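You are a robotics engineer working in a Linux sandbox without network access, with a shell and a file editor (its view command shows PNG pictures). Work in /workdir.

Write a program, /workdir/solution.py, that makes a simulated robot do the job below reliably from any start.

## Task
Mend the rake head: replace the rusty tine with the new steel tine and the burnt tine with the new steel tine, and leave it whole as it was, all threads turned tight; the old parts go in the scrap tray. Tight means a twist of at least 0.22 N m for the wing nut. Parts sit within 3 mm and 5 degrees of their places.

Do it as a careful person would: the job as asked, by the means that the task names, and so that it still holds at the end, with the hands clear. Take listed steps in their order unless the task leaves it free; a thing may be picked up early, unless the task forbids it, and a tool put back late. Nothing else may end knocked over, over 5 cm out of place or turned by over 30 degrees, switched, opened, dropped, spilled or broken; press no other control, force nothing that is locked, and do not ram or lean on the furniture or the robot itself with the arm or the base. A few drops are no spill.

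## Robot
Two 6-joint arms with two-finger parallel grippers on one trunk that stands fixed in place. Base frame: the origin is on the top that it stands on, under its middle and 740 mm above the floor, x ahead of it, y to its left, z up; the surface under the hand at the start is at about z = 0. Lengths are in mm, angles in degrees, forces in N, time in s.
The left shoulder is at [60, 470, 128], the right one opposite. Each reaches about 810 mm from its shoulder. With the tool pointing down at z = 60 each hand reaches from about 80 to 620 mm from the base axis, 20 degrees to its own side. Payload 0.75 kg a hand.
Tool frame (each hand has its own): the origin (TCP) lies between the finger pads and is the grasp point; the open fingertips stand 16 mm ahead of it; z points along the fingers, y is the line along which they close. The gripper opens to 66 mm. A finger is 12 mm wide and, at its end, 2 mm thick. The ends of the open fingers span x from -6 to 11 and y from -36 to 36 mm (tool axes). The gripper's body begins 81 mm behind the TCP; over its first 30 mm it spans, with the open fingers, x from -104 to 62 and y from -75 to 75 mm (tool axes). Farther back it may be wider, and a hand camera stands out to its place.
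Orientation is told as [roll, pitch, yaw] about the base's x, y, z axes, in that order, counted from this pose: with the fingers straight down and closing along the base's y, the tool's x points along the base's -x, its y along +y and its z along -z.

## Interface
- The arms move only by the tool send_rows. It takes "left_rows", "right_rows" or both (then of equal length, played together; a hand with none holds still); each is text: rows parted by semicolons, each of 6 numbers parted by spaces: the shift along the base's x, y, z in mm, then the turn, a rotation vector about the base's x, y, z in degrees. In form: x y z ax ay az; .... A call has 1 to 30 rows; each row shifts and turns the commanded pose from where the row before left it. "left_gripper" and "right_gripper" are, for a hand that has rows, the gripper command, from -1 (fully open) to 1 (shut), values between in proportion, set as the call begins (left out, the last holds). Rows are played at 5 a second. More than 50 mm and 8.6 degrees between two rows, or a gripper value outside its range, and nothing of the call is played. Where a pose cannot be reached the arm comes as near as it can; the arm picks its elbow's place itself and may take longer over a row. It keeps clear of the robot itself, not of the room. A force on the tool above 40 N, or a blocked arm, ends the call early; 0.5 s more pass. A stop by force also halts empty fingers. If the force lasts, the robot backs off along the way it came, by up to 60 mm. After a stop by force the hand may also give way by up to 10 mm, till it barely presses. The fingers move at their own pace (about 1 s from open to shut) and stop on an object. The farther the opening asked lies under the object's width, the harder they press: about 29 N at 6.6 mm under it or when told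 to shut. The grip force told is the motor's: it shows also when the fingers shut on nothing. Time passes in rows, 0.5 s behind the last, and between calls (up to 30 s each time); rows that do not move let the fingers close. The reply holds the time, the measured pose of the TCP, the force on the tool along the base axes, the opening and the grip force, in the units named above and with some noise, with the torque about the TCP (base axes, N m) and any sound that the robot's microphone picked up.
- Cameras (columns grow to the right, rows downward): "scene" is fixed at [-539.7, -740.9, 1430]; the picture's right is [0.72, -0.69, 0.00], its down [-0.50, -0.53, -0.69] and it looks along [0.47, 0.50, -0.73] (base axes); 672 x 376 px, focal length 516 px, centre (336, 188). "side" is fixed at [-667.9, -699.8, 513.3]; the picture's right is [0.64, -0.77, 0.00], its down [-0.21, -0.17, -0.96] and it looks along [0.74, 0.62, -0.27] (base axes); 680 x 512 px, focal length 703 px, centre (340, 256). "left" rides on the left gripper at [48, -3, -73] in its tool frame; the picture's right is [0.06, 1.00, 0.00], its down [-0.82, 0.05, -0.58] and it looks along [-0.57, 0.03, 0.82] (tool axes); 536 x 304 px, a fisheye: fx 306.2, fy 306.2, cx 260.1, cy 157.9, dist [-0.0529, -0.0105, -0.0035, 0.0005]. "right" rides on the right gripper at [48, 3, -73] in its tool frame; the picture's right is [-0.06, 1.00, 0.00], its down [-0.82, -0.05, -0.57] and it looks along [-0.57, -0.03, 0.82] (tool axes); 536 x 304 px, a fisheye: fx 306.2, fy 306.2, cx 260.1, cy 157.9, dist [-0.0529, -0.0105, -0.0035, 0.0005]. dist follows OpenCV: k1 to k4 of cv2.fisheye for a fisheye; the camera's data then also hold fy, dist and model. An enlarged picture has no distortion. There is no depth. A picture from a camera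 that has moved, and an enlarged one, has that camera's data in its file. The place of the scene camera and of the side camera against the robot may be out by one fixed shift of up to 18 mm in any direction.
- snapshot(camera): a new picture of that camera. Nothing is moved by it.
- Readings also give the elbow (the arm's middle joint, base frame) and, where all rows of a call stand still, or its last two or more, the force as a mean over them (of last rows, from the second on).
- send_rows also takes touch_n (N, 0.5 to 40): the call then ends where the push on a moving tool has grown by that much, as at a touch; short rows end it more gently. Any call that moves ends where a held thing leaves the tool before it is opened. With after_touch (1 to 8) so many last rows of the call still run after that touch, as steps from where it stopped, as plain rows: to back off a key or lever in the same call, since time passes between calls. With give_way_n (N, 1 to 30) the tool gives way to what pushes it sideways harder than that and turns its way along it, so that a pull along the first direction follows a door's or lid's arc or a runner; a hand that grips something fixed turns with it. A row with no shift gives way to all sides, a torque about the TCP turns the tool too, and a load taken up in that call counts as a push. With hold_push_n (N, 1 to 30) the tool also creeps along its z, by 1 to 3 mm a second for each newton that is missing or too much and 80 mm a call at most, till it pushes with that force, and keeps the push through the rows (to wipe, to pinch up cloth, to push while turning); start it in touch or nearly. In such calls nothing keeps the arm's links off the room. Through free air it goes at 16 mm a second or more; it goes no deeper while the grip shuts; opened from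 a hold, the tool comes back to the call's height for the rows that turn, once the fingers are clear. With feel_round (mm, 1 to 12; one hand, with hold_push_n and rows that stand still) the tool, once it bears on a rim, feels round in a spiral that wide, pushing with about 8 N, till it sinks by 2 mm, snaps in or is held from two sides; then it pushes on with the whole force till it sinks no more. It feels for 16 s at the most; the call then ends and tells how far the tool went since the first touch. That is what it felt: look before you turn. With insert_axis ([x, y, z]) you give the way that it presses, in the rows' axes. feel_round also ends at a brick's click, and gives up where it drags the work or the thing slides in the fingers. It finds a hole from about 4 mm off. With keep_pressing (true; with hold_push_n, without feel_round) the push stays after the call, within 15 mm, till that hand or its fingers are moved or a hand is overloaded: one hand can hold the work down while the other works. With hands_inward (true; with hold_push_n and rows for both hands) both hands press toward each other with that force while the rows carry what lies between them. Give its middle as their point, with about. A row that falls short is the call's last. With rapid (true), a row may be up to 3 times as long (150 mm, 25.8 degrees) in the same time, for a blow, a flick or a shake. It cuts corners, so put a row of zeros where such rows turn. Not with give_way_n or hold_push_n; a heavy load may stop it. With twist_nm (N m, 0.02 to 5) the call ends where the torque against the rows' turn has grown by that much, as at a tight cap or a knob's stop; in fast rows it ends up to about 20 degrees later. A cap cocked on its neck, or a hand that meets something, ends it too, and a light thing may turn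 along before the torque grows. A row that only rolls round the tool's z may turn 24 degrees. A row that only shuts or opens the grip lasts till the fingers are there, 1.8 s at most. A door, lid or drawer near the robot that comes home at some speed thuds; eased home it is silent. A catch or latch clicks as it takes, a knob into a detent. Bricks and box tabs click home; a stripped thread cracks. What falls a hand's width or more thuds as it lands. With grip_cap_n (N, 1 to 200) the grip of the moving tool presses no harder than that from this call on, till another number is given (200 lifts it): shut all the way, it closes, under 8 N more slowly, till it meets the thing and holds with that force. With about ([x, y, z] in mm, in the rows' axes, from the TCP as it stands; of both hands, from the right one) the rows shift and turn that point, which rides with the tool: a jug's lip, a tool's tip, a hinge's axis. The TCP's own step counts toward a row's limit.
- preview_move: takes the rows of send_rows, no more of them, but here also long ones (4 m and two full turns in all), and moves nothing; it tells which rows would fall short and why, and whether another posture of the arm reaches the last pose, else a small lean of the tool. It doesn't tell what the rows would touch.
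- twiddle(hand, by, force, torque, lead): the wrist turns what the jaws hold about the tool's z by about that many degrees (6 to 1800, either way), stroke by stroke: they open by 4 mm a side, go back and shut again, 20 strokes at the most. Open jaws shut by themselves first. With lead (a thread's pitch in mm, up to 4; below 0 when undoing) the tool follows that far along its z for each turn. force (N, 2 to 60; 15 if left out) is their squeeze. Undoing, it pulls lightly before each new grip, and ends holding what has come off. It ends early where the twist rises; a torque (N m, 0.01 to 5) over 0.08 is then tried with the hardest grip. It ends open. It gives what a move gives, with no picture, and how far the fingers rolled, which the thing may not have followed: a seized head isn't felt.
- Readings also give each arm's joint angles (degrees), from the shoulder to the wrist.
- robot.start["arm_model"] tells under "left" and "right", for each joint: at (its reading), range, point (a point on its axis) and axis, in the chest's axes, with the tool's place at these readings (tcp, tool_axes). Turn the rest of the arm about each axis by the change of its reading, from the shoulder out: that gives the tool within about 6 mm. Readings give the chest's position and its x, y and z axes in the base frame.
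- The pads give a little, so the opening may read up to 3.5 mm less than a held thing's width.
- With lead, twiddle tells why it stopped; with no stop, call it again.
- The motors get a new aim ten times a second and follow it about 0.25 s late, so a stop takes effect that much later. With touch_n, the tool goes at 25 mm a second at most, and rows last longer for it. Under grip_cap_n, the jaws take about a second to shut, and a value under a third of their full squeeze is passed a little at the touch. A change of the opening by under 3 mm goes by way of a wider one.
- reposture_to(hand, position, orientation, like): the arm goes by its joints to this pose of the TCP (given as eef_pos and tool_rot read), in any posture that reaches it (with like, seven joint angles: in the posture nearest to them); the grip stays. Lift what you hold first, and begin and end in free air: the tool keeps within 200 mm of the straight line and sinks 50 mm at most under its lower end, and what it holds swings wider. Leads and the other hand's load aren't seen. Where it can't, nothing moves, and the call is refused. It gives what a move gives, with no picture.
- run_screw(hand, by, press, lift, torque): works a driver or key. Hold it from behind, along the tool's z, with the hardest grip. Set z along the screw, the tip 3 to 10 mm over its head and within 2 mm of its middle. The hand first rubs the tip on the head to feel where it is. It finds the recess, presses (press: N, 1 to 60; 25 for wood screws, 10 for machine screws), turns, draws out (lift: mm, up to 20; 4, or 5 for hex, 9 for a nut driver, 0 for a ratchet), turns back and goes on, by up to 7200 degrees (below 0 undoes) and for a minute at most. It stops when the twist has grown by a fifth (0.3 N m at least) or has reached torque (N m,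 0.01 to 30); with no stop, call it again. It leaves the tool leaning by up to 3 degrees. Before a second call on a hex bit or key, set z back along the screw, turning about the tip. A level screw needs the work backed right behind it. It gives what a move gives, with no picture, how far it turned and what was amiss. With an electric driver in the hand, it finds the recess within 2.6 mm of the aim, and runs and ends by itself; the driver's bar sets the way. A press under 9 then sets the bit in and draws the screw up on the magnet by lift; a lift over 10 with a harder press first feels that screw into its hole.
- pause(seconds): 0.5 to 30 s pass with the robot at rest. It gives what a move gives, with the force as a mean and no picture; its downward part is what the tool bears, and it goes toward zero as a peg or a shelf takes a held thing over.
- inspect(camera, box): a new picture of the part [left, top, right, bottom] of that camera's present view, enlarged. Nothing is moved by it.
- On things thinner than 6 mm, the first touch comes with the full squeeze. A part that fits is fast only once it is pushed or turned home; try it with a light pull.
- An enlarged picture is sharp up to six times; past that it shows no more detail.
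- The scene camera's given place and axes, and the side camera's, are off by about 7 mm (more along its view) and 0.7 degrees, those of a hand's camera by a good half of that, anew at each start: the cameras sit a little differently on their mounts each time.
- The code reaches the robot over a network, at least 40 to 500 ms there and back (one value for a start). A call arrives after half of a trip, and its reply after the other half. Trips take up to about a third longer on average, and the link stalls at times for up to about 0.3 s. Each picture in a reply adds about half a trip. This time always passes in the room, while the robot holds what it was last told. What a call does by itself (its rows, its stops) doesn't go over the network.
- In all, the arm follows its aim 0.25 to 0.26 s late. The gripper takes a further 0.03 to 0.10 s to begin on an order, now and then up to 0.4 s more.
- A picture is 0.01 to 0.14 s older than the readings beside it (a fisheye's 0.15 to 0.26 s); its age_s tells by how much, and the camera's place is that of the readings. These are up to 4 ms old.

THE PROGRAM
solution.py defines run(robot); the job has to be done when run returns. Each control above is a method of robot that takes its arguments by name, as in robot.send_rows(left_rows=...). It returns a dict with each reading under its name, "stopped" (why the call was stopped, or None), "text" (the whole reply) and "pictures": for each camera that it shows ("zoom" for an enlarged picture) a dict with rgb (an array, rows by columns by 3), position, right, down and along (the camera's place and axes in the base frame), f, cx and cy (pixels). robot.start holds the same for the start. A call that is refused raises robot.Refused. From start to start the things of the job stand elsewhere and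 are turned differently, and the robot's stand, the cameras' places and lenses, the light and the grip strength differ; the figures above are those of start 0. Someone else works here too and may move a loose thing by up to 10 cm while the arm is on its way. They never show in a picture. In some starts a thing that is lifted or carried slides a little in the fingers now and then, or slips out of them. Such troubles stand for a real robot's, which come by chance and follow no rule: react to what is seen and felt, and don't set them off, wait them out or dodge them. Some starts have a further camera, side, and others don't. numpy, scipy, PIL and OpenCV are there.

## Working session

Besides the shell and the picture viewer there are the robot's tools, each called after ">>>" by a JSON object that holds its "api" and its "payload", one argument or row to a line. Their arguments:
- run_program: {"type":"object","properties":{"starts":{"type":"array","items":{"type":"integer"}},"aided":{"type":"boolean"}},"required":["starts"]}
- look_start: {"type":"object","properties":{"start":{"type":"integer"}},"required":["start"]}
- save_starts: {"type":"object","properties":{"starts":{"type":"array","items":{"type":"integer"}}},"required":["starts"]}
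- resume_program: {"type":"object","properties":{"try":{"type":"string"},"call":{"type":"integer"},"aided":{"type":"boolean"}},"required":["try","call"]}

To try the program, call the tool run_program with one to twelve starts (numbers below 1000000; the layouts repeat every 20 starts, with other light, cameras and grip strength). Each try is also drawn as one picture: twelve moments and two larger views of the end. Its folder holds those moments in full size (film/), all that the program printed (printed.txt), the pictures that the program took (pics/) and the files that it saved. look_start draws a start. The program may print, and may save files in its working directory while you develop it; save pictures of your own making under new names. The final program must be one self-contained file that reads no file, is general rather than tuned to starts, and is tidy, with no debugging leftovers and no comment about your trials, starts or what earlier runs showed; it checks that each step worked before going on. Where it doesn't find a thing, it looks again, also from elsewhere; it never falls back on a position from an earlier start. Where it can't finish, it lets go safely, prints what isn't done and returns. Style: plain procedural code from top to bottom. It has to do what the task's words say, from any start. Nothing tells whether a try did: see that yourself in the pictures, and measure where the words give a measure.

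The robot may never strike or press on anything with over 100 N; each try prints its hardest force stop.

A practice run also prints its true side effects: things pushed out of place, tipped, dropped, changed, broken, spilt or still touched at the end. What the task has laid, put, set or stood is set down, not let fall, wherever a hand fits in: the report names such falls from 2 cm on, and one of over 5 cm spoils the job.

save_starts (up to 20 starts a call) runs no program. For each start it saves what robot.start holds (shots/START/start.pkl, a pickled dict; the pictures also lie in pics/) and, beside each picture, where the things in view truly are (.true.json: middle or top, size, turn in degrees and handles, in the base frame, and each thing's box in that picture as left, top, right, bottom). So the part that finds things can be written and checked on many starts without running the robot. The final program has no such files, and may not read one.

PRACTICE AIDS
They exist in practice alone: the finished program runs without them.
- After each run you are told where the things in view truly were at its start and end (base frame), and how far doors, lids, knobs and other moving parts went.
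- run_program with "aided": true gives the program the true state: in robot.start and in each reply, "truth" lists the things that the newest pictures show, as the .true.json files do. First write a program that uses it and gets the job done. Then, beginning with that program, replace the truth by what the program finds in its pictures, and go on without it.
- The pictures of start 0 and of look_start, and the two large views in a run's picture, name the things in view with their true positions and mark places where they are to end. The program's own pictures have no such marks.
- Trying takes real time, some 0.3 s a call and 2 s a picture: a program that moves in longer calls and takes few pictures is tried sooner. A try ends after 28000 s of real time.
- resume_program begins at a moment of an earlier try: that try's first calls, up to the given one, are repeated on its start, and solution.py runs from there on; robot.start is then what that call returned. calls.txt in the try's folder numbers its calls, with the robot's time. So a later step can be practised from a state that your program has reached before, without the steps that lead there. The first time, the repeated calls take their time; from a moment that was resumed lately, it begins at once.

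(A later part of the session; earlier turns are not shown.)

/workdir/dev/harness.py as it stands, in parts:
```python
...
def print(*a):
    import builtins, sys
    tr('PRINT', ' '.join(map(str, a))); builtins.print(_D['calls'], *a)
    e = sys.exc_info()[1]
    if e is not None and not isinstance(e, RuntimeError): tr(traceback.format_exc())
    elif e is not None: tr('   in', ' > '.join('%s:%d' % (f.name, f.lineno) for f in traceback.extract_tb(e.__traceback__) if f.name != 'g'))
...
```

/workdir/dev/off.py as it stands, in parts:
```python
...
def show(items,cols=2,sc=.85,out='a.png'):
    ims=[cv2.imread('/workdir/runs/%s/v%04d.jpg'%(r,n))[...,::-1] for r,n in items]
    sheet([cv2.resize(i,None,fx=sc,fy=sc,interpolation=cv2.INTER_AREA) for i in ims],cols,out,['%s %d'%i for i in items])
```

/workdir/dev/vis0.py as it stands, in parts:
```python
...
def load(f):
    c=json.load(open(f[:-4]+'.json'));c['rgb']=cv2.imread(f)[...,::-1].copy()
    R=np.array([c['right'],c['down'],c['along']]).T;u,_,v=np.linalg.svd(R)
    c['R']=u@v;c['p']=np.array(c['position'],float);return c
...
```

View /workdir/pics/a.png

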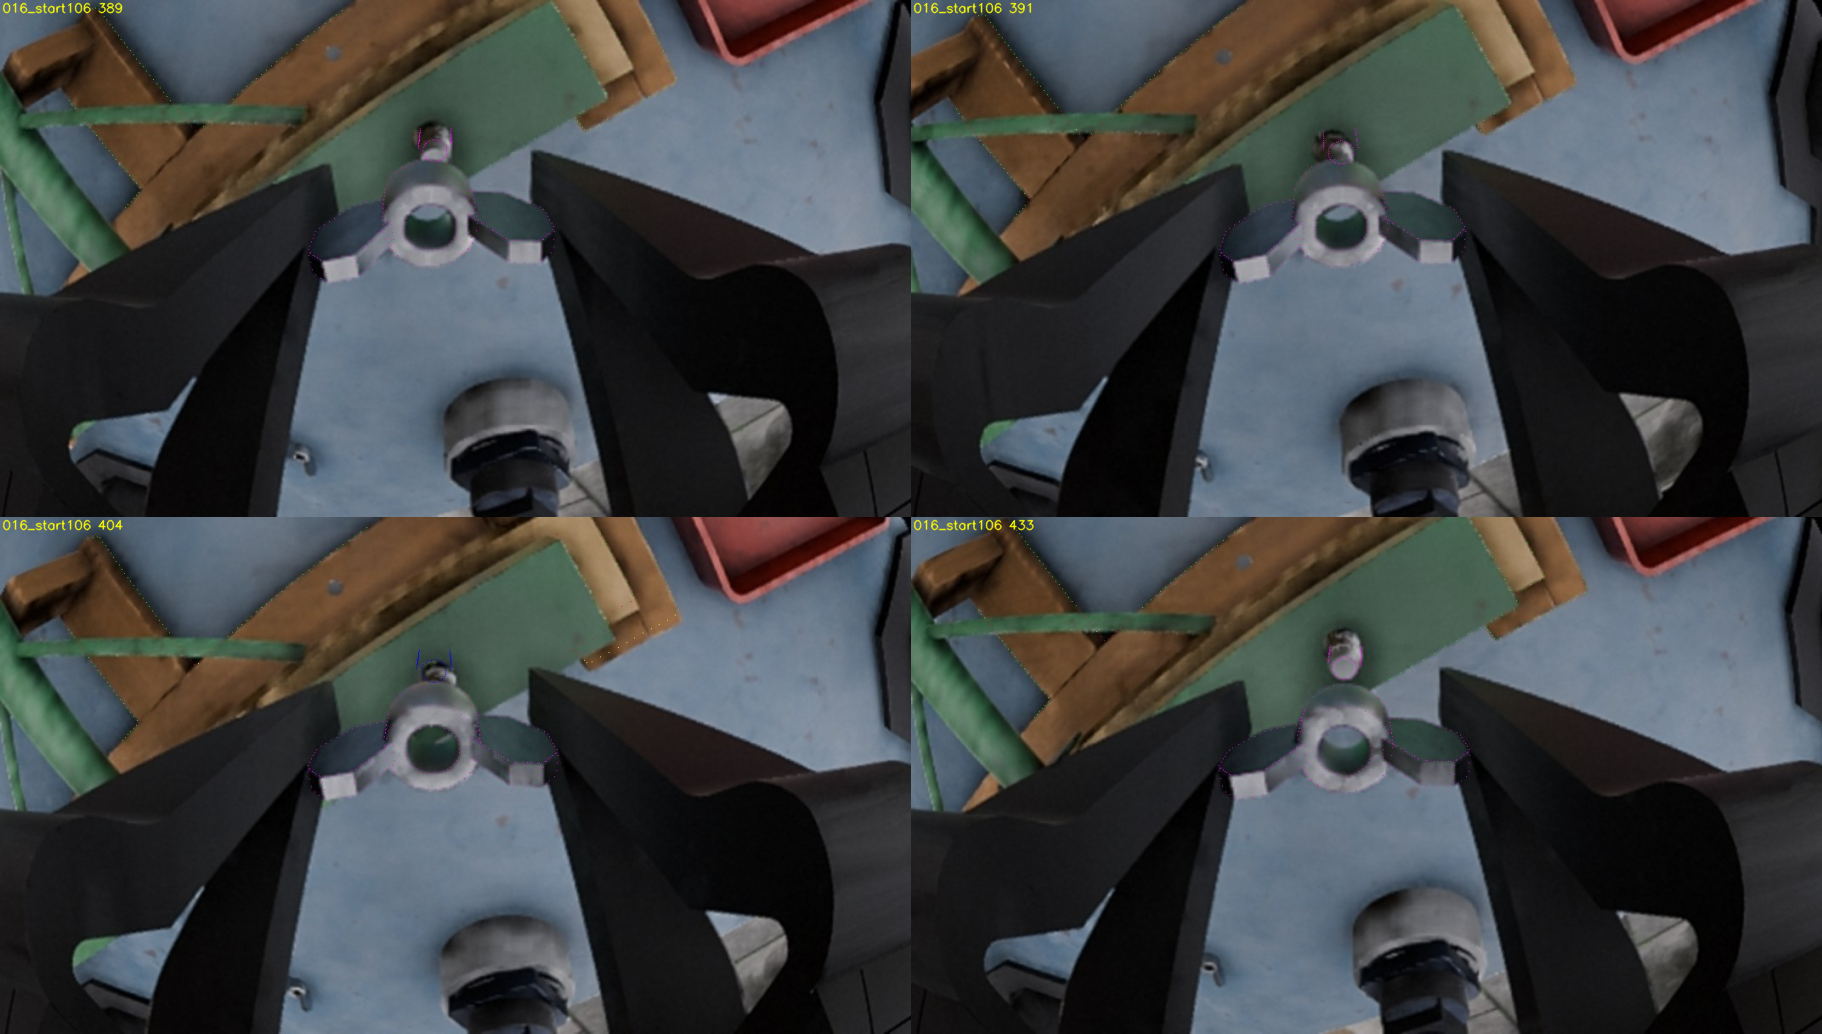

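```bash
cd /workdir/runs; grep -n "==== step" 016_start84/trace.txt | cut -c1-120 | tail -8; awk '$1>=430 && $1<=490' 016_start84/trace.txt | cut -c1-210
```

```text
429: 260 ==== step 7 scrap_tine rusty tine 22 clock 550 real 979
481: 288 ==== step 8 fit_tine left first new tine -20 clock 618 real 1115
583: 345 ==== step 9 scrap_tine burnt tine -22 clock 751 real 1397
633: 370 ==== step 10 fit_tine right first new tine -100 clock 813 real 1513
677: 402 ==== step 11 fit_tine left second new tine -20 clock 875 real 1626
725: 432 ==== step 12 put_strip_on clock 939 real 1742
1669: 925 ==== step 13 empty_hands clock 1645 real 3865
1691: 934 ==== step 14 withdraw clock 1658 real 3901
 430   grip 28 <316.0 -19.5 126.9 y-89.9 t13.3> F[  7.1 -11.5   0.7] Tz0.02 w28.4
 430   move l<316.0 -19.5 171.9 y-89.9 t13.3> speed=12
 431    = off [-1.07  1.23  0.25  0.29  0.16 -0.37] F[-3.5  4.9 -2.9] Tz-0.05 w28.4
 432   fit view432 True [-1.07 -0.57 -0.55  0.    0.07 -0.35] stand 0.76 rake 0.73 strip 0.51 left fingers 0.93
 432   spot view432 TINE FOUND 0.57 of 1 <315.0 -19.1 119.6 y0.2 t0.0> shift [-0.74  1.2   0.  ] [0. 0. 0.]
 432 ==== step 12 put_strip_on clock 939 real 1742
 432  pick_up_strip
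 432   travel left <189.5 161.7 65.0 y-90.0 t0.0> left_gripper=-0.39
 433    = off [-2.85 -0.6   4.74 -0.03 -0.05  0.4 ] F[ 1.2 -0.7  3. ] Tz0.00 w46.4
 434   fit view434 True [-1.05  1.24 -0.57  0.26 -0.13 -0.66] stand 1.00 strip 0.91 left fingers 1.00
 434   spot view434 STRIP_HOLE FOUND 0.87 of 1 <189.5 162.5 14.0 y0.1 t0.0> shift [-0.06  0.71  0.  ] [0. 0. 0.]
 434   travel right <190.3 -157.6 65.0 y90.1 t0.0> right_gripper=-0.39
 435    = off [ 1.59 -1.41  0.09  0.41  0.15 -0.93] F[-1.7 -4.2  1. ] Tz-0.06 w46.4
 436   fit view436 True [-0.32 -0.26 -0.43 -0.07 -0.03 -0.04] stand 1.00 strip 0.99 right fingers 0.96
 436   spot view436 STRIP_HOLE FOUND 0.85 of 1 <190.4 -157.3 14.0 y0.1 t0.0> shift [0.01 0.37 0.  ] [0. 0. 0.]
 436   settle l<189.6 162.5 46.0 y-89.9 t0.0> r<190.3 -157.5 46.0 y90.1 t0.0> tolerance=1.50
 437    = off [ 1.17 -0.55  0.72 -0.34 -0.22 -0.01] F[-1.1 -1.8  2.6] Tz0.01 w46.4
 437    = off [ 1.35  0.07  0.32  0.63 -0.1   0.1 ] F[0.6 0.4 2.1] Tz-0.09 w46.4
 437   move l<189.6 162.5 20.0 y-89.9 t0.0> r<190.3 -157.5 20.0 y90.1 t0.0> speed=7 free=True
 438    = off [-0.22 -0.23  0.34 -0.26  0.05  0.11] F[ 0.9 -1.   3.1] Tz0.03 w46.4
 438    = off [-0.65 -0.81 -0.34 -0.09 -0.34  1.36] F[1.2 0.3 3.5] Tz0.06 w46.4
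 439   fit view439 True [-1.3  -0.77  0.66 -0.23  0.06 -0.27] stand 0.78 strip 0.88 left fingers 0.78
 439   spot view439 STRIP_HOLE FOUND 0.87 of 1 <189.3 161.9 14.0 y0.2 t0.0> shift [ 0.06 -0.12  0.  ] [0. 0. 0.]
 440   fit view440 True [-0.98  0.4   0.79  0.18  0.23 -0.62] stand 1.00 strip 0.82 right fingers 0.53
 440   spot view440 STRIP_HOLE FOUND 0.83 of 1 <189.7 -157.6 14.0 y0.1 t0.0> shift [0.07 0.19 0.  ] [0. 0. 0.]
 440   settle l<189.0 162.2 20.0 y-89.9 t0.0> r<189.7 -157.8 20.0 y90.1 t0.0>
 442    = off [-0.27 -0.16 -1.06 -0.54 -0.15  0.1 ] F[-0.6  0.9  1.7] Tz-0.06 w46.4
 442    = off [ 0.43 -0.36 -0.94  0.08 -0.57  0.08] F[ 2.4  2.7 -3.5] Tz0.04 w46.4
 444   grip 0 <189.0 162.5 18.5 y-89.6 t0.6> F[ 1.5 -4.4 -0.5] Tz0.02 w29.6
 444   grip 0 <190.7 -157.9 19.0 y89.7 t0.8> F[-1. -2.  0.] Tz0.09 w29.6
 444   move l<189.0 162.5 60.5 y-89.6 t0.6> r<190.7 -157.9 61.0 y89.7 t0.8> speed=4
 445    = off [ 0.01  0.75 -2.92 -0.07  0.1   0.14] F[-0.1 -3.6 -4.9] Tz0.00 w29.6
 445    = off [-0.45  0.54 -2.05  0.07  0.11 -0.38] F[-0.1  3.  -5. ] Tz0.08 w29.6
 446   fit view446 True [ 0.08  0.33 -0.41  0.12  0.04 -0.1 ] stand 0.54 left end 1.00
 446   spot view446 STRIP_HOLE FOUND 0.84 of 1 <189.5 162.6 52.4 y-179.8 t0.2> shift [0.03 1.65 0.  ] [0. 0. 0.]
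 447   fit view447 True [ 0.21 -0.05  0.14 -0.05 -0.07  0.17] stand 1.00 right end 1.00
 447   spot view447 STRIP_HOLE FOUND 0.80 of 1 <190.7 -156.2 54.3 y0.1 t0.5> shift [ 0.03 -0.59  0.  ] [0. 0. 0.]
 447  move l<188.7 161.7 63.9 y-89.9 t0.0> r<189.5 -158.5 64.6 y90.1 t0.0> l<188.7 161.7 180.9 y-89.9 t0.0> r<189.5 -158.5 181.6 y90.1 t0.0> speed=16
 448   = off [-1.24 -0.77 -2.28  0.08  0.2   0.12] F[ 0.1 -1.6 -4.2] Tz0.23 w29.6
 448   = off [-1.73 -0.03  0.72  0.34  0.   -0.19] F[ 0.3  2.7 -5.1] Tz-0.11 w29.6
 448  move l<269.9 160.4 180.5 y-89.8 t0.0> r<270.9 -158.9 181.2 y90.2 t0.0> speed=16
 449   = off [-0.23  1.71 -1.19  0.16 -0.01  0.42] F[-4.6  6.1 -4.4] Tz0.21 w29.6
 449   = off [ 0.47  0.88 -0.11  0.16 -0.17  0.16] F[-5.1 -4.4 -2.3] Tz-0.10 w29.6
 450  fit view450 True [ 0.4   0.07  0.21  0.01 -0.12 -0.16] rake 0.95 left end 1.00
 450  spot view450 STRIP_HOLE FOUND 0.78 of 1 <270.7 160.6 174.3 y-179.6 t0.4> shift [-0.09  0.68  0.  ] [0. 0. 0.]
 450  spot view450 STUD FOUND 0.67 of 1 <314.8 160.8 147.6 y0.2 t0.0> shift [-0.    1.02  0.  ] [0. 0. 0.]
 451  fit view451 True [ 0.64  0.09  0.45  0.06 -0.16  0.04] rake 0.95 right end 1.00
 451  spot view451 STRIP_HOLE FOUND 0.83 of 1 <272.7 -157.5 176.2 y0.6 t0.6> shift [-0.   -0.01  0.  ] [0. 0. 0.]
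 451  spot view451 STUD FOUND 0.52 of 1 <315.8 -157.9 147.6 y0.2 t0.0> shift [0.11 2.25 0.  ] [0. 0. 0.]
 451  move l<314.7 161.9 178.8 y-89.8 t0.0> r<315.8 -159.1 179.2 y90.2 t0.0> speed=16
 452   = off [-0.47  1.88 -3.06  0.21  0.3   0.15] F[-4.5  4.7 -2.8] Tz0.23 w29.6
 452   = off [-0.34  1.23 -2.92 -0.17  0.18  0.02] F[-6.4 -5.7 -3.3] Tz-0.14 w29.6
 453  fit view453 True [ 0.37  0.48 -1.16  0.11 -0.1  -0.14] stand 1.00 left end 0.97
 453  spot view453 STRIP_HOLE FOUND 0.75 of 1 <315.0 163.5 171.0 y-179.9 t1.0> shift [-0.18 -0.66  0.  ] [0. 0. 0.]
 454  fit view454 True [ 0.14  0.05 -0.11  0.   -0.02 -0.11] stand 1.00 right end 0.98
 454  spot view454 STRIP_HOLE FOUND 0.81 of 1 <316.4 -157.0 170.9 y0.3 t1.1> shift [-0.01 -0.02  0.  ] [0. 0. 0.]
 454  settle l<315.0 162.1 171.6 y-89.9 t0.0> r<315.9 -159.4 172.9 y90.1 t0.0> [ 0.  0. 20.] 0.40
 460   = off [ 0.12 -0.08 -0.93 -0.02  0.52 -0.25] F[ 6.3 -5.6 -0.2] Tz-0.13 w29.6
 460   = off [ 0.1  -0.17 -0.61  0.17  0.95  0.3 ] F[ 3.1  4.3 -1.8] Tz0.24 w29.6
 460  move l<315.0 162.1 157.9 y-89.9 t0.0> r<315.9 -159.4 159.2 y90.1 t0.0> speed=3
 461   = off [ 0.48 -0.11  8.56 -0.69 -0.66 -0.34] F[ 1.3 -1.2 15. ] Tz-0.15 w29.6
 461   = off [ 0.48 -0.15  1.85 -0.08  0.06 -0.31] F[-1.2 -2.7  4.4] Tz0.22 w29.6
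 462  fit view462 True [ 0.23  0.34 -0.01  0.06 -0.17  0.12] stand 0.88 left end 0.95
 462  spot view462 STRIP_HOLE FOUND 0.81 of 1 <316.4 160.9 161.6 y179.9 t0.9> shift [-0.03  0.03  0.  ] [0. 0. 0.]
 463  fit view463 True [-0.11 -1.    0.86 -0.02  0.13 -0.61] stand 0.97 rake 1.00 right end 0.98
 463  spot view463 STRIP_HOLE FOUND 0.71 of 1 <315.8 -160.6 155.5 y-0.2 t1.6> shift [-0.37 -0.02  0.  ] [0. 0. 0.]
 463  move l<315.1 162.4 180.5 y-89.8 t0.0> r<316.2 -160.2 180.9 y90.2 t0.0> speed=5
 464   = off [-2.45 -0.19 -3.67  0.47  0.3   0.19] F[-6.3  6.4 -2.8] Tz0.09 w29.6
 464   = off [-1.51 -0.74 -5.91 -0.52  0.63 -0.91] F[ 1.2  0.3 -4.3] Tz-0.29 w29.6
 464  move l<270.1 162.8 180.5 y-89.8 t0.0> r<271.2 -160.8 180.9 y90.2 t0.0> speed=16
 465   = off [-0.46  0.13 -1.39  0.22  0.16  0.42] F[ 6.  -7.9 -0.1] Tz-0.03 w29.6
 465   = off [ 1.67  1.96  0.86  0.13 -0.23  0.24] F[6.  7.4 0.7] Tz-0.01 w29.6
 466  fit view466 True [ 0.01  0.02  0.01  0.01 -0.01 -0.03] stand 1.00 rake 0.95 left end 1.00
 466  spot view466 STRIP_HOLE FOUND 0.76 of 1 <270.4 161.4 174.1 y-179.6 t0.7> shift [-0.1   0.63  0.  ] [0. 0. 0.]
 466  spot view466 STUD FOUND 0.60 of 1 <315.1 161.3 147.6 y0.2 t0.0> shift [-0.04  1.22  0.  ] [0. 0. 0.]
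 467  fit view467 True [-0.24  0.01 -0.29 -0.01  0.07 -0.01] rake 0.96 right end 1.00
 467  spot view467 STRIP_HOLE FOUND 0.82 of 1 <272.5 -158.4 175.9 y0.5 t0.4> shift [0.03 0.02 0.  ] [0. 0. 0.]
 467  spot view467 STUD FOUND 0.56 of 1 <316.4 -159.8 147.6 y0.2 t0.0> shift [ 0.24  0.01 -0.  ] [0. 0. 0.]
 467  move l<315.3 162.1 178.7 y-89.8 t0.0> r<316.3 -158.9 179.3 y90.2 t0.0> speed=16
 468   = off [-2.78  2.05 -2.06  0.31  0.23  0.34] F[-6.7  5.8 -3. ] Tz0.18 w29.6
 468   = off [-3.08  1.27 -1.42  0.22  0.08 -0.28] F[-6.  -5.2 -3.1] Tz-0.05 w29.6
 469  fit view469 True [-0.57  0.43 -0.71  0.17  0.15 -0.38] stand 1.00 left end 0.96
 469  spot view469 STRIP_HOLE FOUND 0.76 of 1 <312.7 164.1 171.1 y-180.0 t1.1> shift [ 0.05 -1.    0.  ] [0. 0. 0.]
 470  fit view470 True [ 0.48 -0.03 -0.12 -0.01 -0.1   0.04] stand 1.00 right end 1.00
 470  spot view470 STRIP_HOLE FOUND 0.81 of 1 <314.4 -156.7 171.9 y0.2 t0.4> shift [-0.03 -0.07  0.  ] [0. 0. 0.]
 470  settle l<315.2 162.0 172.5 y-89.8 t0.0> r<316.3 -159.5 173.1 y90.2 t0.0> [ 0.  0. 20.] 0.40
 476   = off [-0.    0.48 -0.48  0.18  0.36 -0.11] F[ 3.4 -4.4 -3.2] Tz-0.13 w29.6
 476   = off [ 0.35  0.3  -1.23  0.42  0.88 -0.05] F[-0.6 -0.1  1.9] Tz0.00 w29.6
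 476  move l<315.2 162.1 158.8 y-89.8 t0.0> r<316.3 -159.6 159.3 y90.2 t0.0> speed=3
 477   = off [-0.7  -0.15  2.32  0.06 -0.35 -0.24] F[ 0.3 -0.1  1.8] Tz-0.09 w29.6
 477   = off [ 0.61 -0.49  0.32  0.07  0.09  0.15] F[ 1.8 -0.6  2.8] Tz0.18 w29.6
 477  move l<315.2 162.3 133.8 y-89.8 t0.0> r<316.3 -159.7 134.3 y90.2 t0.0> speed=4
 478   = off [-0.21 -0.31 14.38 -0.8  -0.8  -0.02] F[-2.3  2.2 22.5] Tz-0.13 w29.6
 478   = off [ 0.41 -0.35  5.86  0.38 -0.51  0.15] F[-0.5 -1.6 11.4] Tz0.07 w29.6
 479  fit view479 True [-0.2  -0.2  -0.17 -0.08 -0.14 -0.02] stand 0.99 left end 0.98
 479  spot view479 STRIP_HOLE FOUND 0.63 of 1 <315.4 159.7 143.6 y179.9 t1.2> shift [ 0.52  1.06 -0.  ] [0. 0. 0.]
 480  fit view480 True [-0.61 -0.79  0.42 -0.08 -0.06 -0.31] stand 0.96 rake 1.00 right end 0.96
 480  spot view480 STRIP_HOLE FOUND 0.60 of 1 <316.0 -158.4 135.1 y0.0 t1.6> shift [-0.06  2.52  0.  ] [0. 0. 0.]
 480  move l<316.4 161.6 180.1 y-89.8 t0.0> r<317.7 -160.8 180.3 y90.2 t0.0> speed=5
 481   = off [-1.62 -0.39 -0.51 -0.22 -0.    0.05] F[-4.4  4.1 -2. ] Tz0.04 w29.6
 481   = off [-3.6  -0.28 -5.71 -0.44  0.58 -0.47] F[ 0.   2.1 -6.6] Tz-0.15 w29.6
 481  move l<271.4 161.4 180.1 y-89.8 t0.0> r<272.7 -160.9 180.3 y90.2 t0.0> speed=16
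 482   = off [ 1.01 -1.54  0.82 -0.46 -0.2   0.2 ] F[ 5.4 -6.8  2. ] Tz0.01 w29.6
 482   = off [ 0.83 -0.77  0.11 -0.17  0.22  0.08] F[ 5.4  6.6 -0.6] Tz-0.10 w29.6
 483  fit view483 True [ 0.8  -0.1   0.69 -0.09 -0.19  0.04] rake 0.95 left end 1.00
 483  spot view483 STRIP_HOLE FOUND 0.84 of 1 <273.9 158.5 176.6 y-180.0 t0.4> shift [-0.06 -0.22  0.  ] [0. 0. 0.]
 483  spot view483 STUD FOUND 0.63 of 1 <316.0 160.1 147.5 y0.2 t0.0> shift [-0.25  0.    0.  ] [0. 0. 0.]
 484  fit view484 True [ 0.55  0.03  0.44  0.04 -0.15  0.05] rake 0.96 right end 1.00
 484  spot view484 STRIP_HOLE FOUND 0.77 of 1 <273.7 -161.3 175.5 y0.3 t0.4> shift [-0.06 -2.4   0.  ] [0. 0. 0.]
 484  spot view484 STUD FOUND 0.53 of 1 <317.5 -159.0 147.5 y0.2 t0.0> shift [0.16 0.95 0.  ] [0. 0. 0.]
 484  move l<317.1 161.9 178.5 y-89.8 t0.0> r<318.3 -159.5 179.1 y90.2 t0.0> speed=16
 485   = off [-0.75  1.31 -1.02 -0.04 -0.03  0.09] F[-5.3  6.6 -2.6] Tz0.16 w29.6
 485   = off [-3.91  0.35 -1.66 -0.28  0.41 -0.37] F[-4.9 -3.6 -2.1] Tz-0.19 w29.6
 486  fit view486 True [-0.58 -0.19 -0.41 -0.01 -0.05 -0.09] stand 0.64 left end 0.82
 486  spot view486 STRIP_HOLE FOUND 0.79 of 1 <316.5 161.7 172.2 y-180.0 t0.5> shift [0.07 0.3  0.  ] [0. 0. 0.]
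 487  fit view487 True [ 0.    0.03  0.05  0.02 -0.   -0.  ] stand 1.00 right end 0.98
 487  spot view487 STRIP_HOLE FOUND 0.80 of 1 <314.9 -158.6 172.1 y-0.2 t0.6> shift [-0.01 -0.11  0.  ] [0. 0. 0.]
 487  settle l<316.8 162.3 172.4 y-89.8 t0.0> r<318.2 -159.5 172.8 y90.2 t0.0> [ 0.  0. 20.] 0.40
```

```bash
cd /workdir/dev; cat > t19.py <<'EOF'
import pickle,sys,numpy as np
L=pickle.load(open(f'/workdir/runs/{sys.argv[1]}/log.pkl','rb'))
for e in L:
    if int(sys.argv[2])<=e['n']<=int(sys.argv[3]):
        T=[t for t in e['r'].get('truth',[]) if any(k in t['name'] for k in sys.argv[4:])]
        if T: print(e['n'],e['name'],' | '.join('%s %s y%s t%s'%(t['name'],t['centre'],t.get('yaw'),t.get('tilt')) for t in T))
EOF
python3 t19.py 016_start84 452 545 strip | cut -c1-150; awk '$1>=490 && $1<=560' ../runs/016_start84/trace.txt | grep -A2 -E "speed=[34]" | cut -c1-120 | grep -v "^--"
```

```text
452 send_rows keeper strip [311.0, 3.0, 164.0] y-90.0 t0
453 snapshot keeper strip [311.0, 3.0, 164.0] y-90.0 t0
454 snapshot keeper strip [311.0, 3.0, 164.0] y-90.0 t0
455 send_rows keeper strip [314.0, 1.0, 160.0] y-90.0 t0
456 send_rows keeper strip [311.0, 0.0, 160.0] y-90.0 t1
457 send_rows keeper strip [311.0, 1.0, 159.0] y-90.0 t1
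458 send_rows keeper strip [311.0, 1.0, 160.0] y-90.0 t1
459 send_rows keeper strip [312.0, 1.0, 160.0] y-90.0 t1
460 send_rows keeper strip [311.0, 1.0, 160.0] y-90.0 t1
461 send_rows keeper strip [312.0, 1.0, 152.0] y-90.0 t1
462 snapshot keeper strip [312.0, 1.0, 152.0] y-90.0 t1
463 snapshot keeper strip [312.0, 1.0, 152.0] y-90.0 t1
464 send_rows keeper strip [309.0, 1.0, 164.0] y-90.0 t1
465 send_rows keeper strip [267.0, 2.0, 169.0] y-90.0 t0
466 snapshot keeper strip [267.0, 2.0, 169.0] y-90.0 t0
467 snapshot keeper strip [266.0, 2.0, 169.0] y-90.0 t0
468 send_rows keeper strip [309.0, 4.0, 165.0] y-90.0 t0
469 snapshot keeper strip [309.0, 4.0, 165.0] y-90.0 t0
470 snapshot keeper strip [309.0, 4.0, 165.0] y-90.0 t0
471 send_rows keeper strip [313.0, 1.0, 162.0] y-90.0 t0
472 send_rows keeper strip [312.0, 1.0, 160.0] y-90.0 t0
473 send_rows keeper strip [312.0, 0.0, 160.0] y-90.0 t0
474 send_rows keeper strip [312.0, 1.0, 160.0] y-90.0 t1
475 send_rows keeper strip [311.0, 1.0, 160.0] y-90.0 t1
476 send_rows keeper strip [312.0, 1.0, 160.0] y-90.0 t1
477 send_rows keeper strip [311.0, 1.0, 148.0] y-90.0 t1
478 send_rows keeper strip [311.0, 1.0, 132.0] y-90.0 t2
479 snapshot keeper strip [311.0, 1.0, 132.0] y-90.0 t2
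480 snapshot keeper strip [311.0, 1.0, 132.0] y-90.0 t2
481 send_rows keeper strip [311.0, 0.0, 166.0] y-90.0 t1
482 send_rows keeper strip [269.0, -1.0, 169.0] y-90.0 t0
483 snapshot keeper strip [269.0, -1.0, 169.0] y-90.0 t0
484 snapshot keeper strip [268.0, -1.0, 169.0] y-90.0 t0
485 send_rows keeper strip [311.0, 2.0, 165.0] y-90.0 t1
486 snapshot keeper strip [311.0, 2.0, 165.0] y-90.0 t1
487 snapshot keeper strip [311.0, 2.0, 165.0] y-90.0 t1
488 send_rows keeper strip [315.0, 0.0, 163.0] y-90.0 t0
489 send_rows keeper strip [313.0, 2.0, 160.0] y-90.0 t1
490 send_rows keeper strip [313.0, 2.0, 159.0] y-90.0 t1
491 send_rows keeper strip [313.0, 2.0, 159.0] y-90.0 t1
492 send_rows keeper strip [314.0, 1.0, 160.0] y-90.0 t1
493 send_rows keeper strip [313.0, 1.0, 161.0] y-90.0 t1
494 send_rows keeper strip [314.0, 1.0, 155.0] y-90.0 t0
495 snapshot keeper strip [314.0, 1.0, 155.0] y-90.0 t0
496 snapshot keeper strip [314.0, 1.0, 155.0] y-90.0 t1
497 send_rows keeper strip [313.0, 3.0, 165.0] y-90.0 t1
498 send_rows keeper strip [269.0, 3.0, 168.0] y-90.0 t1
499 snapshot keeper strip [269.0, 3.0, 168.0] y-90.0 t1
500 snapshot keeper strip [269.0, 2.0, 168.0] y-90.0 t1
501 send_rows keeper strip [310.0, 3.0, 165.0] y-90.0 t1
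502 snapshot keeper strip [310.0, 3.0, 165.0] y-90.0 t1
503 snapshot keeper strip [310.0, 3.0, 165.0] y-90.0 t1
504 send_rows keeper strip [313.0, 1.0, 161.0] y-90.0 t1
505 send_rows keeper strip [312.0, 2.0, 160.0] y-90.0 t1
506 send_rows keeper strip [312.0, 2.0, 160.0] y-90.0 t1
507 send_rows keeper strip [312.0, 2.0, 160.0] y-90.0 t1
508 send_rows keeper strip [313.0, 2.0, 160.0] y-90.0 t1
509 send_rows keeper strip [313.0, 2.0, 160.0] y-90.0 t1
510 send_rows keeper strip [313.0, 2.0, 155.0] y-90.0 t1
511 snapshot keeper strip [313.0, 2.0, 155.0] y-90.0 t1
512 snapshot keeper strip [313.0, 2.0, 155.0] y-90.0 t1
513 send_rows keeper strip [310.0, 3.0, 168.0] y-90.0 t0
514 send_rows keeper strip [269.0, 1.0, 169.0] y-90.0 t0
515 snapshot keeper strip [269.0, 1.0, 169.0] y-90.0 t0
516 snapshot keeper strip [269.0, 1.0, 169.0] y-90.0 t0
517 send_rows keeper strip [311.0, 4.0, 165.0] y-90.0 t0
518 snapshot keeper strip [311.0, 4.0, 165.0] y-90.0 t0
519 snapshot keeper strip [311.0, 4.0, 165.0] y-90.0 t0
520 send_rows keeper strip [313.0, 3.0, 162.0] y-90.0 t0
521 send_rows keeper strip [313.0, 3.0, 161.0] y-90.0 t1
522 send_rows keeper strip [312.0, 4.0, 160.0] y-90.0 t1
523 send_rows keeper strip [313.0, 3.0, 160.0] y-90.0 t1
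524 send_rows keeper strip [312.0, 2.0, 160.0] y-90.0 t1
525 send_rows keeper strip [313.0, 2.0, 160.0] y-90.0 t1
526 send_rows keeper strip [314.0, 2.0, 155.0] y-90.0 t1
527 snapshot keeper strip [314.0, 2.0, 155.0] y-90.0 t1
528 snapshot keeper strip [314.0, 2.0, 155.0] y-90.0 t1
529 send_rows keeper strip [313.0, 4.0, 164.0] y-90.0 t1
530 send_rows keeper strip [270.0, 2.0, 169.0] y-89.0 t0
531 snapshot keeper strip [270.0, 2.0, 169.0] y-89.0 t0
532 snapshot keeper strip [270.0, 2.0, 169.0] y-89.0 t0
533 send_rows keeper strip [311.0, 2.0, 164.0] y-90.0 t0
534 snapshot keeper strip [311.0, 2.0, 164.0] y-90.0 t0
535 snapshot keeper strip [311.0, 2.0, 164.0] y-90.0 t0
536 send_rows keeper strip [315.0, 0.0, 160.0] y-90.0 t0
537 send_rows keeper strip [314.0, 1.0, 159.0] y-90.0 t1
538 send_rows keeper strip [313.0, 1.0, 160.0] y-90.0 t1
539 send_rows keeper strip [312.0, 1.0, 160.0] y-90.0 t1
540 send_rows keeper strip [313.0, 1.0, 160.0] y-90.0 t0
541 send_rows keeper strip [313.0, 1.0, 160.0] y-90.0 t1
542 send_rows keeper strip [313.0, 2.0, 155.0] y-90.0 t1
543 snapshot keeper strip [313.0, 2.0, 155.0] y-90.0 t1
544 snapshot keeper strip [313.0, 2.0, 155.0] y-90.0 t1
545 send_rows keeper strip [311.0, 1.0, 164.0] y-89.0 t1
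 493  move l<316.8 162.3 158.6 y-89.8 t0.0> r<318.2 -159.6 159.0 y90.2 t0.0> speed=3
 494   = off [ 1.16 -0.33  7.75 -0.73 -0.49 -0.02] F[ 4.  -4.7  8.4] Tz0.09 w29.6
 494   = off [ 1.98 -0.82  8.47  0.42 -0.69  0.4 ] F[-0.5 -0.5 15. ] Tz0.17 w29.6
 509  move l<314.9 162.4 158.4 y-89.7 t0.0> r<316.8 -159.4 158.9 y90.3 t0.0> speed=3
 510   = off [ 0.95  0.11  7.34 -0.7  -0.85  0.03] F[ 4.  -4.3  8. ] Tz-0.03 w29.6
 510   = off [ 1.5  -0.77 10.    0.89 -0.98  0.16] F[4.7 3.6 7.4] Tz0.18 w29.6
 525  move l<315.7 163.1 158.1 y-89.7 t0.0> r<317.4 -158.7 158.9 y90.3 t0.0> speed=3
 526   = off [ 2.12  0.09  8.16 -0.76 -0.54  0.03] F[ 4.3 -2.7  8.4] Tz-0.02 w29.6
 526   = off [ 2.08 -0.03  8.78  0.35 -0.65  0.12] F[ 0.3 -3.  15.9] Tz0.15 w29.6
 541  move l<315.8 161.7 157.7 y-89.6 t0.0> r<318.1 -160.4 158.7 y90.4 t0.0> speed=3
 542   = off [ 0.05  0.85  8.78 -0.67 -0.65  0.3 ] F[ 4.3 -1.2  8.6] Tz-0.01 w29.6
 542   = off [ 0.49  0.83  9.56  0.92 -0.8  -0.08] F[-1.5 -1.5 17.5] Tz0.03 w29.6
```

```bash
cd /workdir/dev; python3 -c "
from off import *
show([('016_start84',462),('016_start84',463),('016_start84',479),('016_start84',480)],2,.85)"
```

```text
(no output)
```

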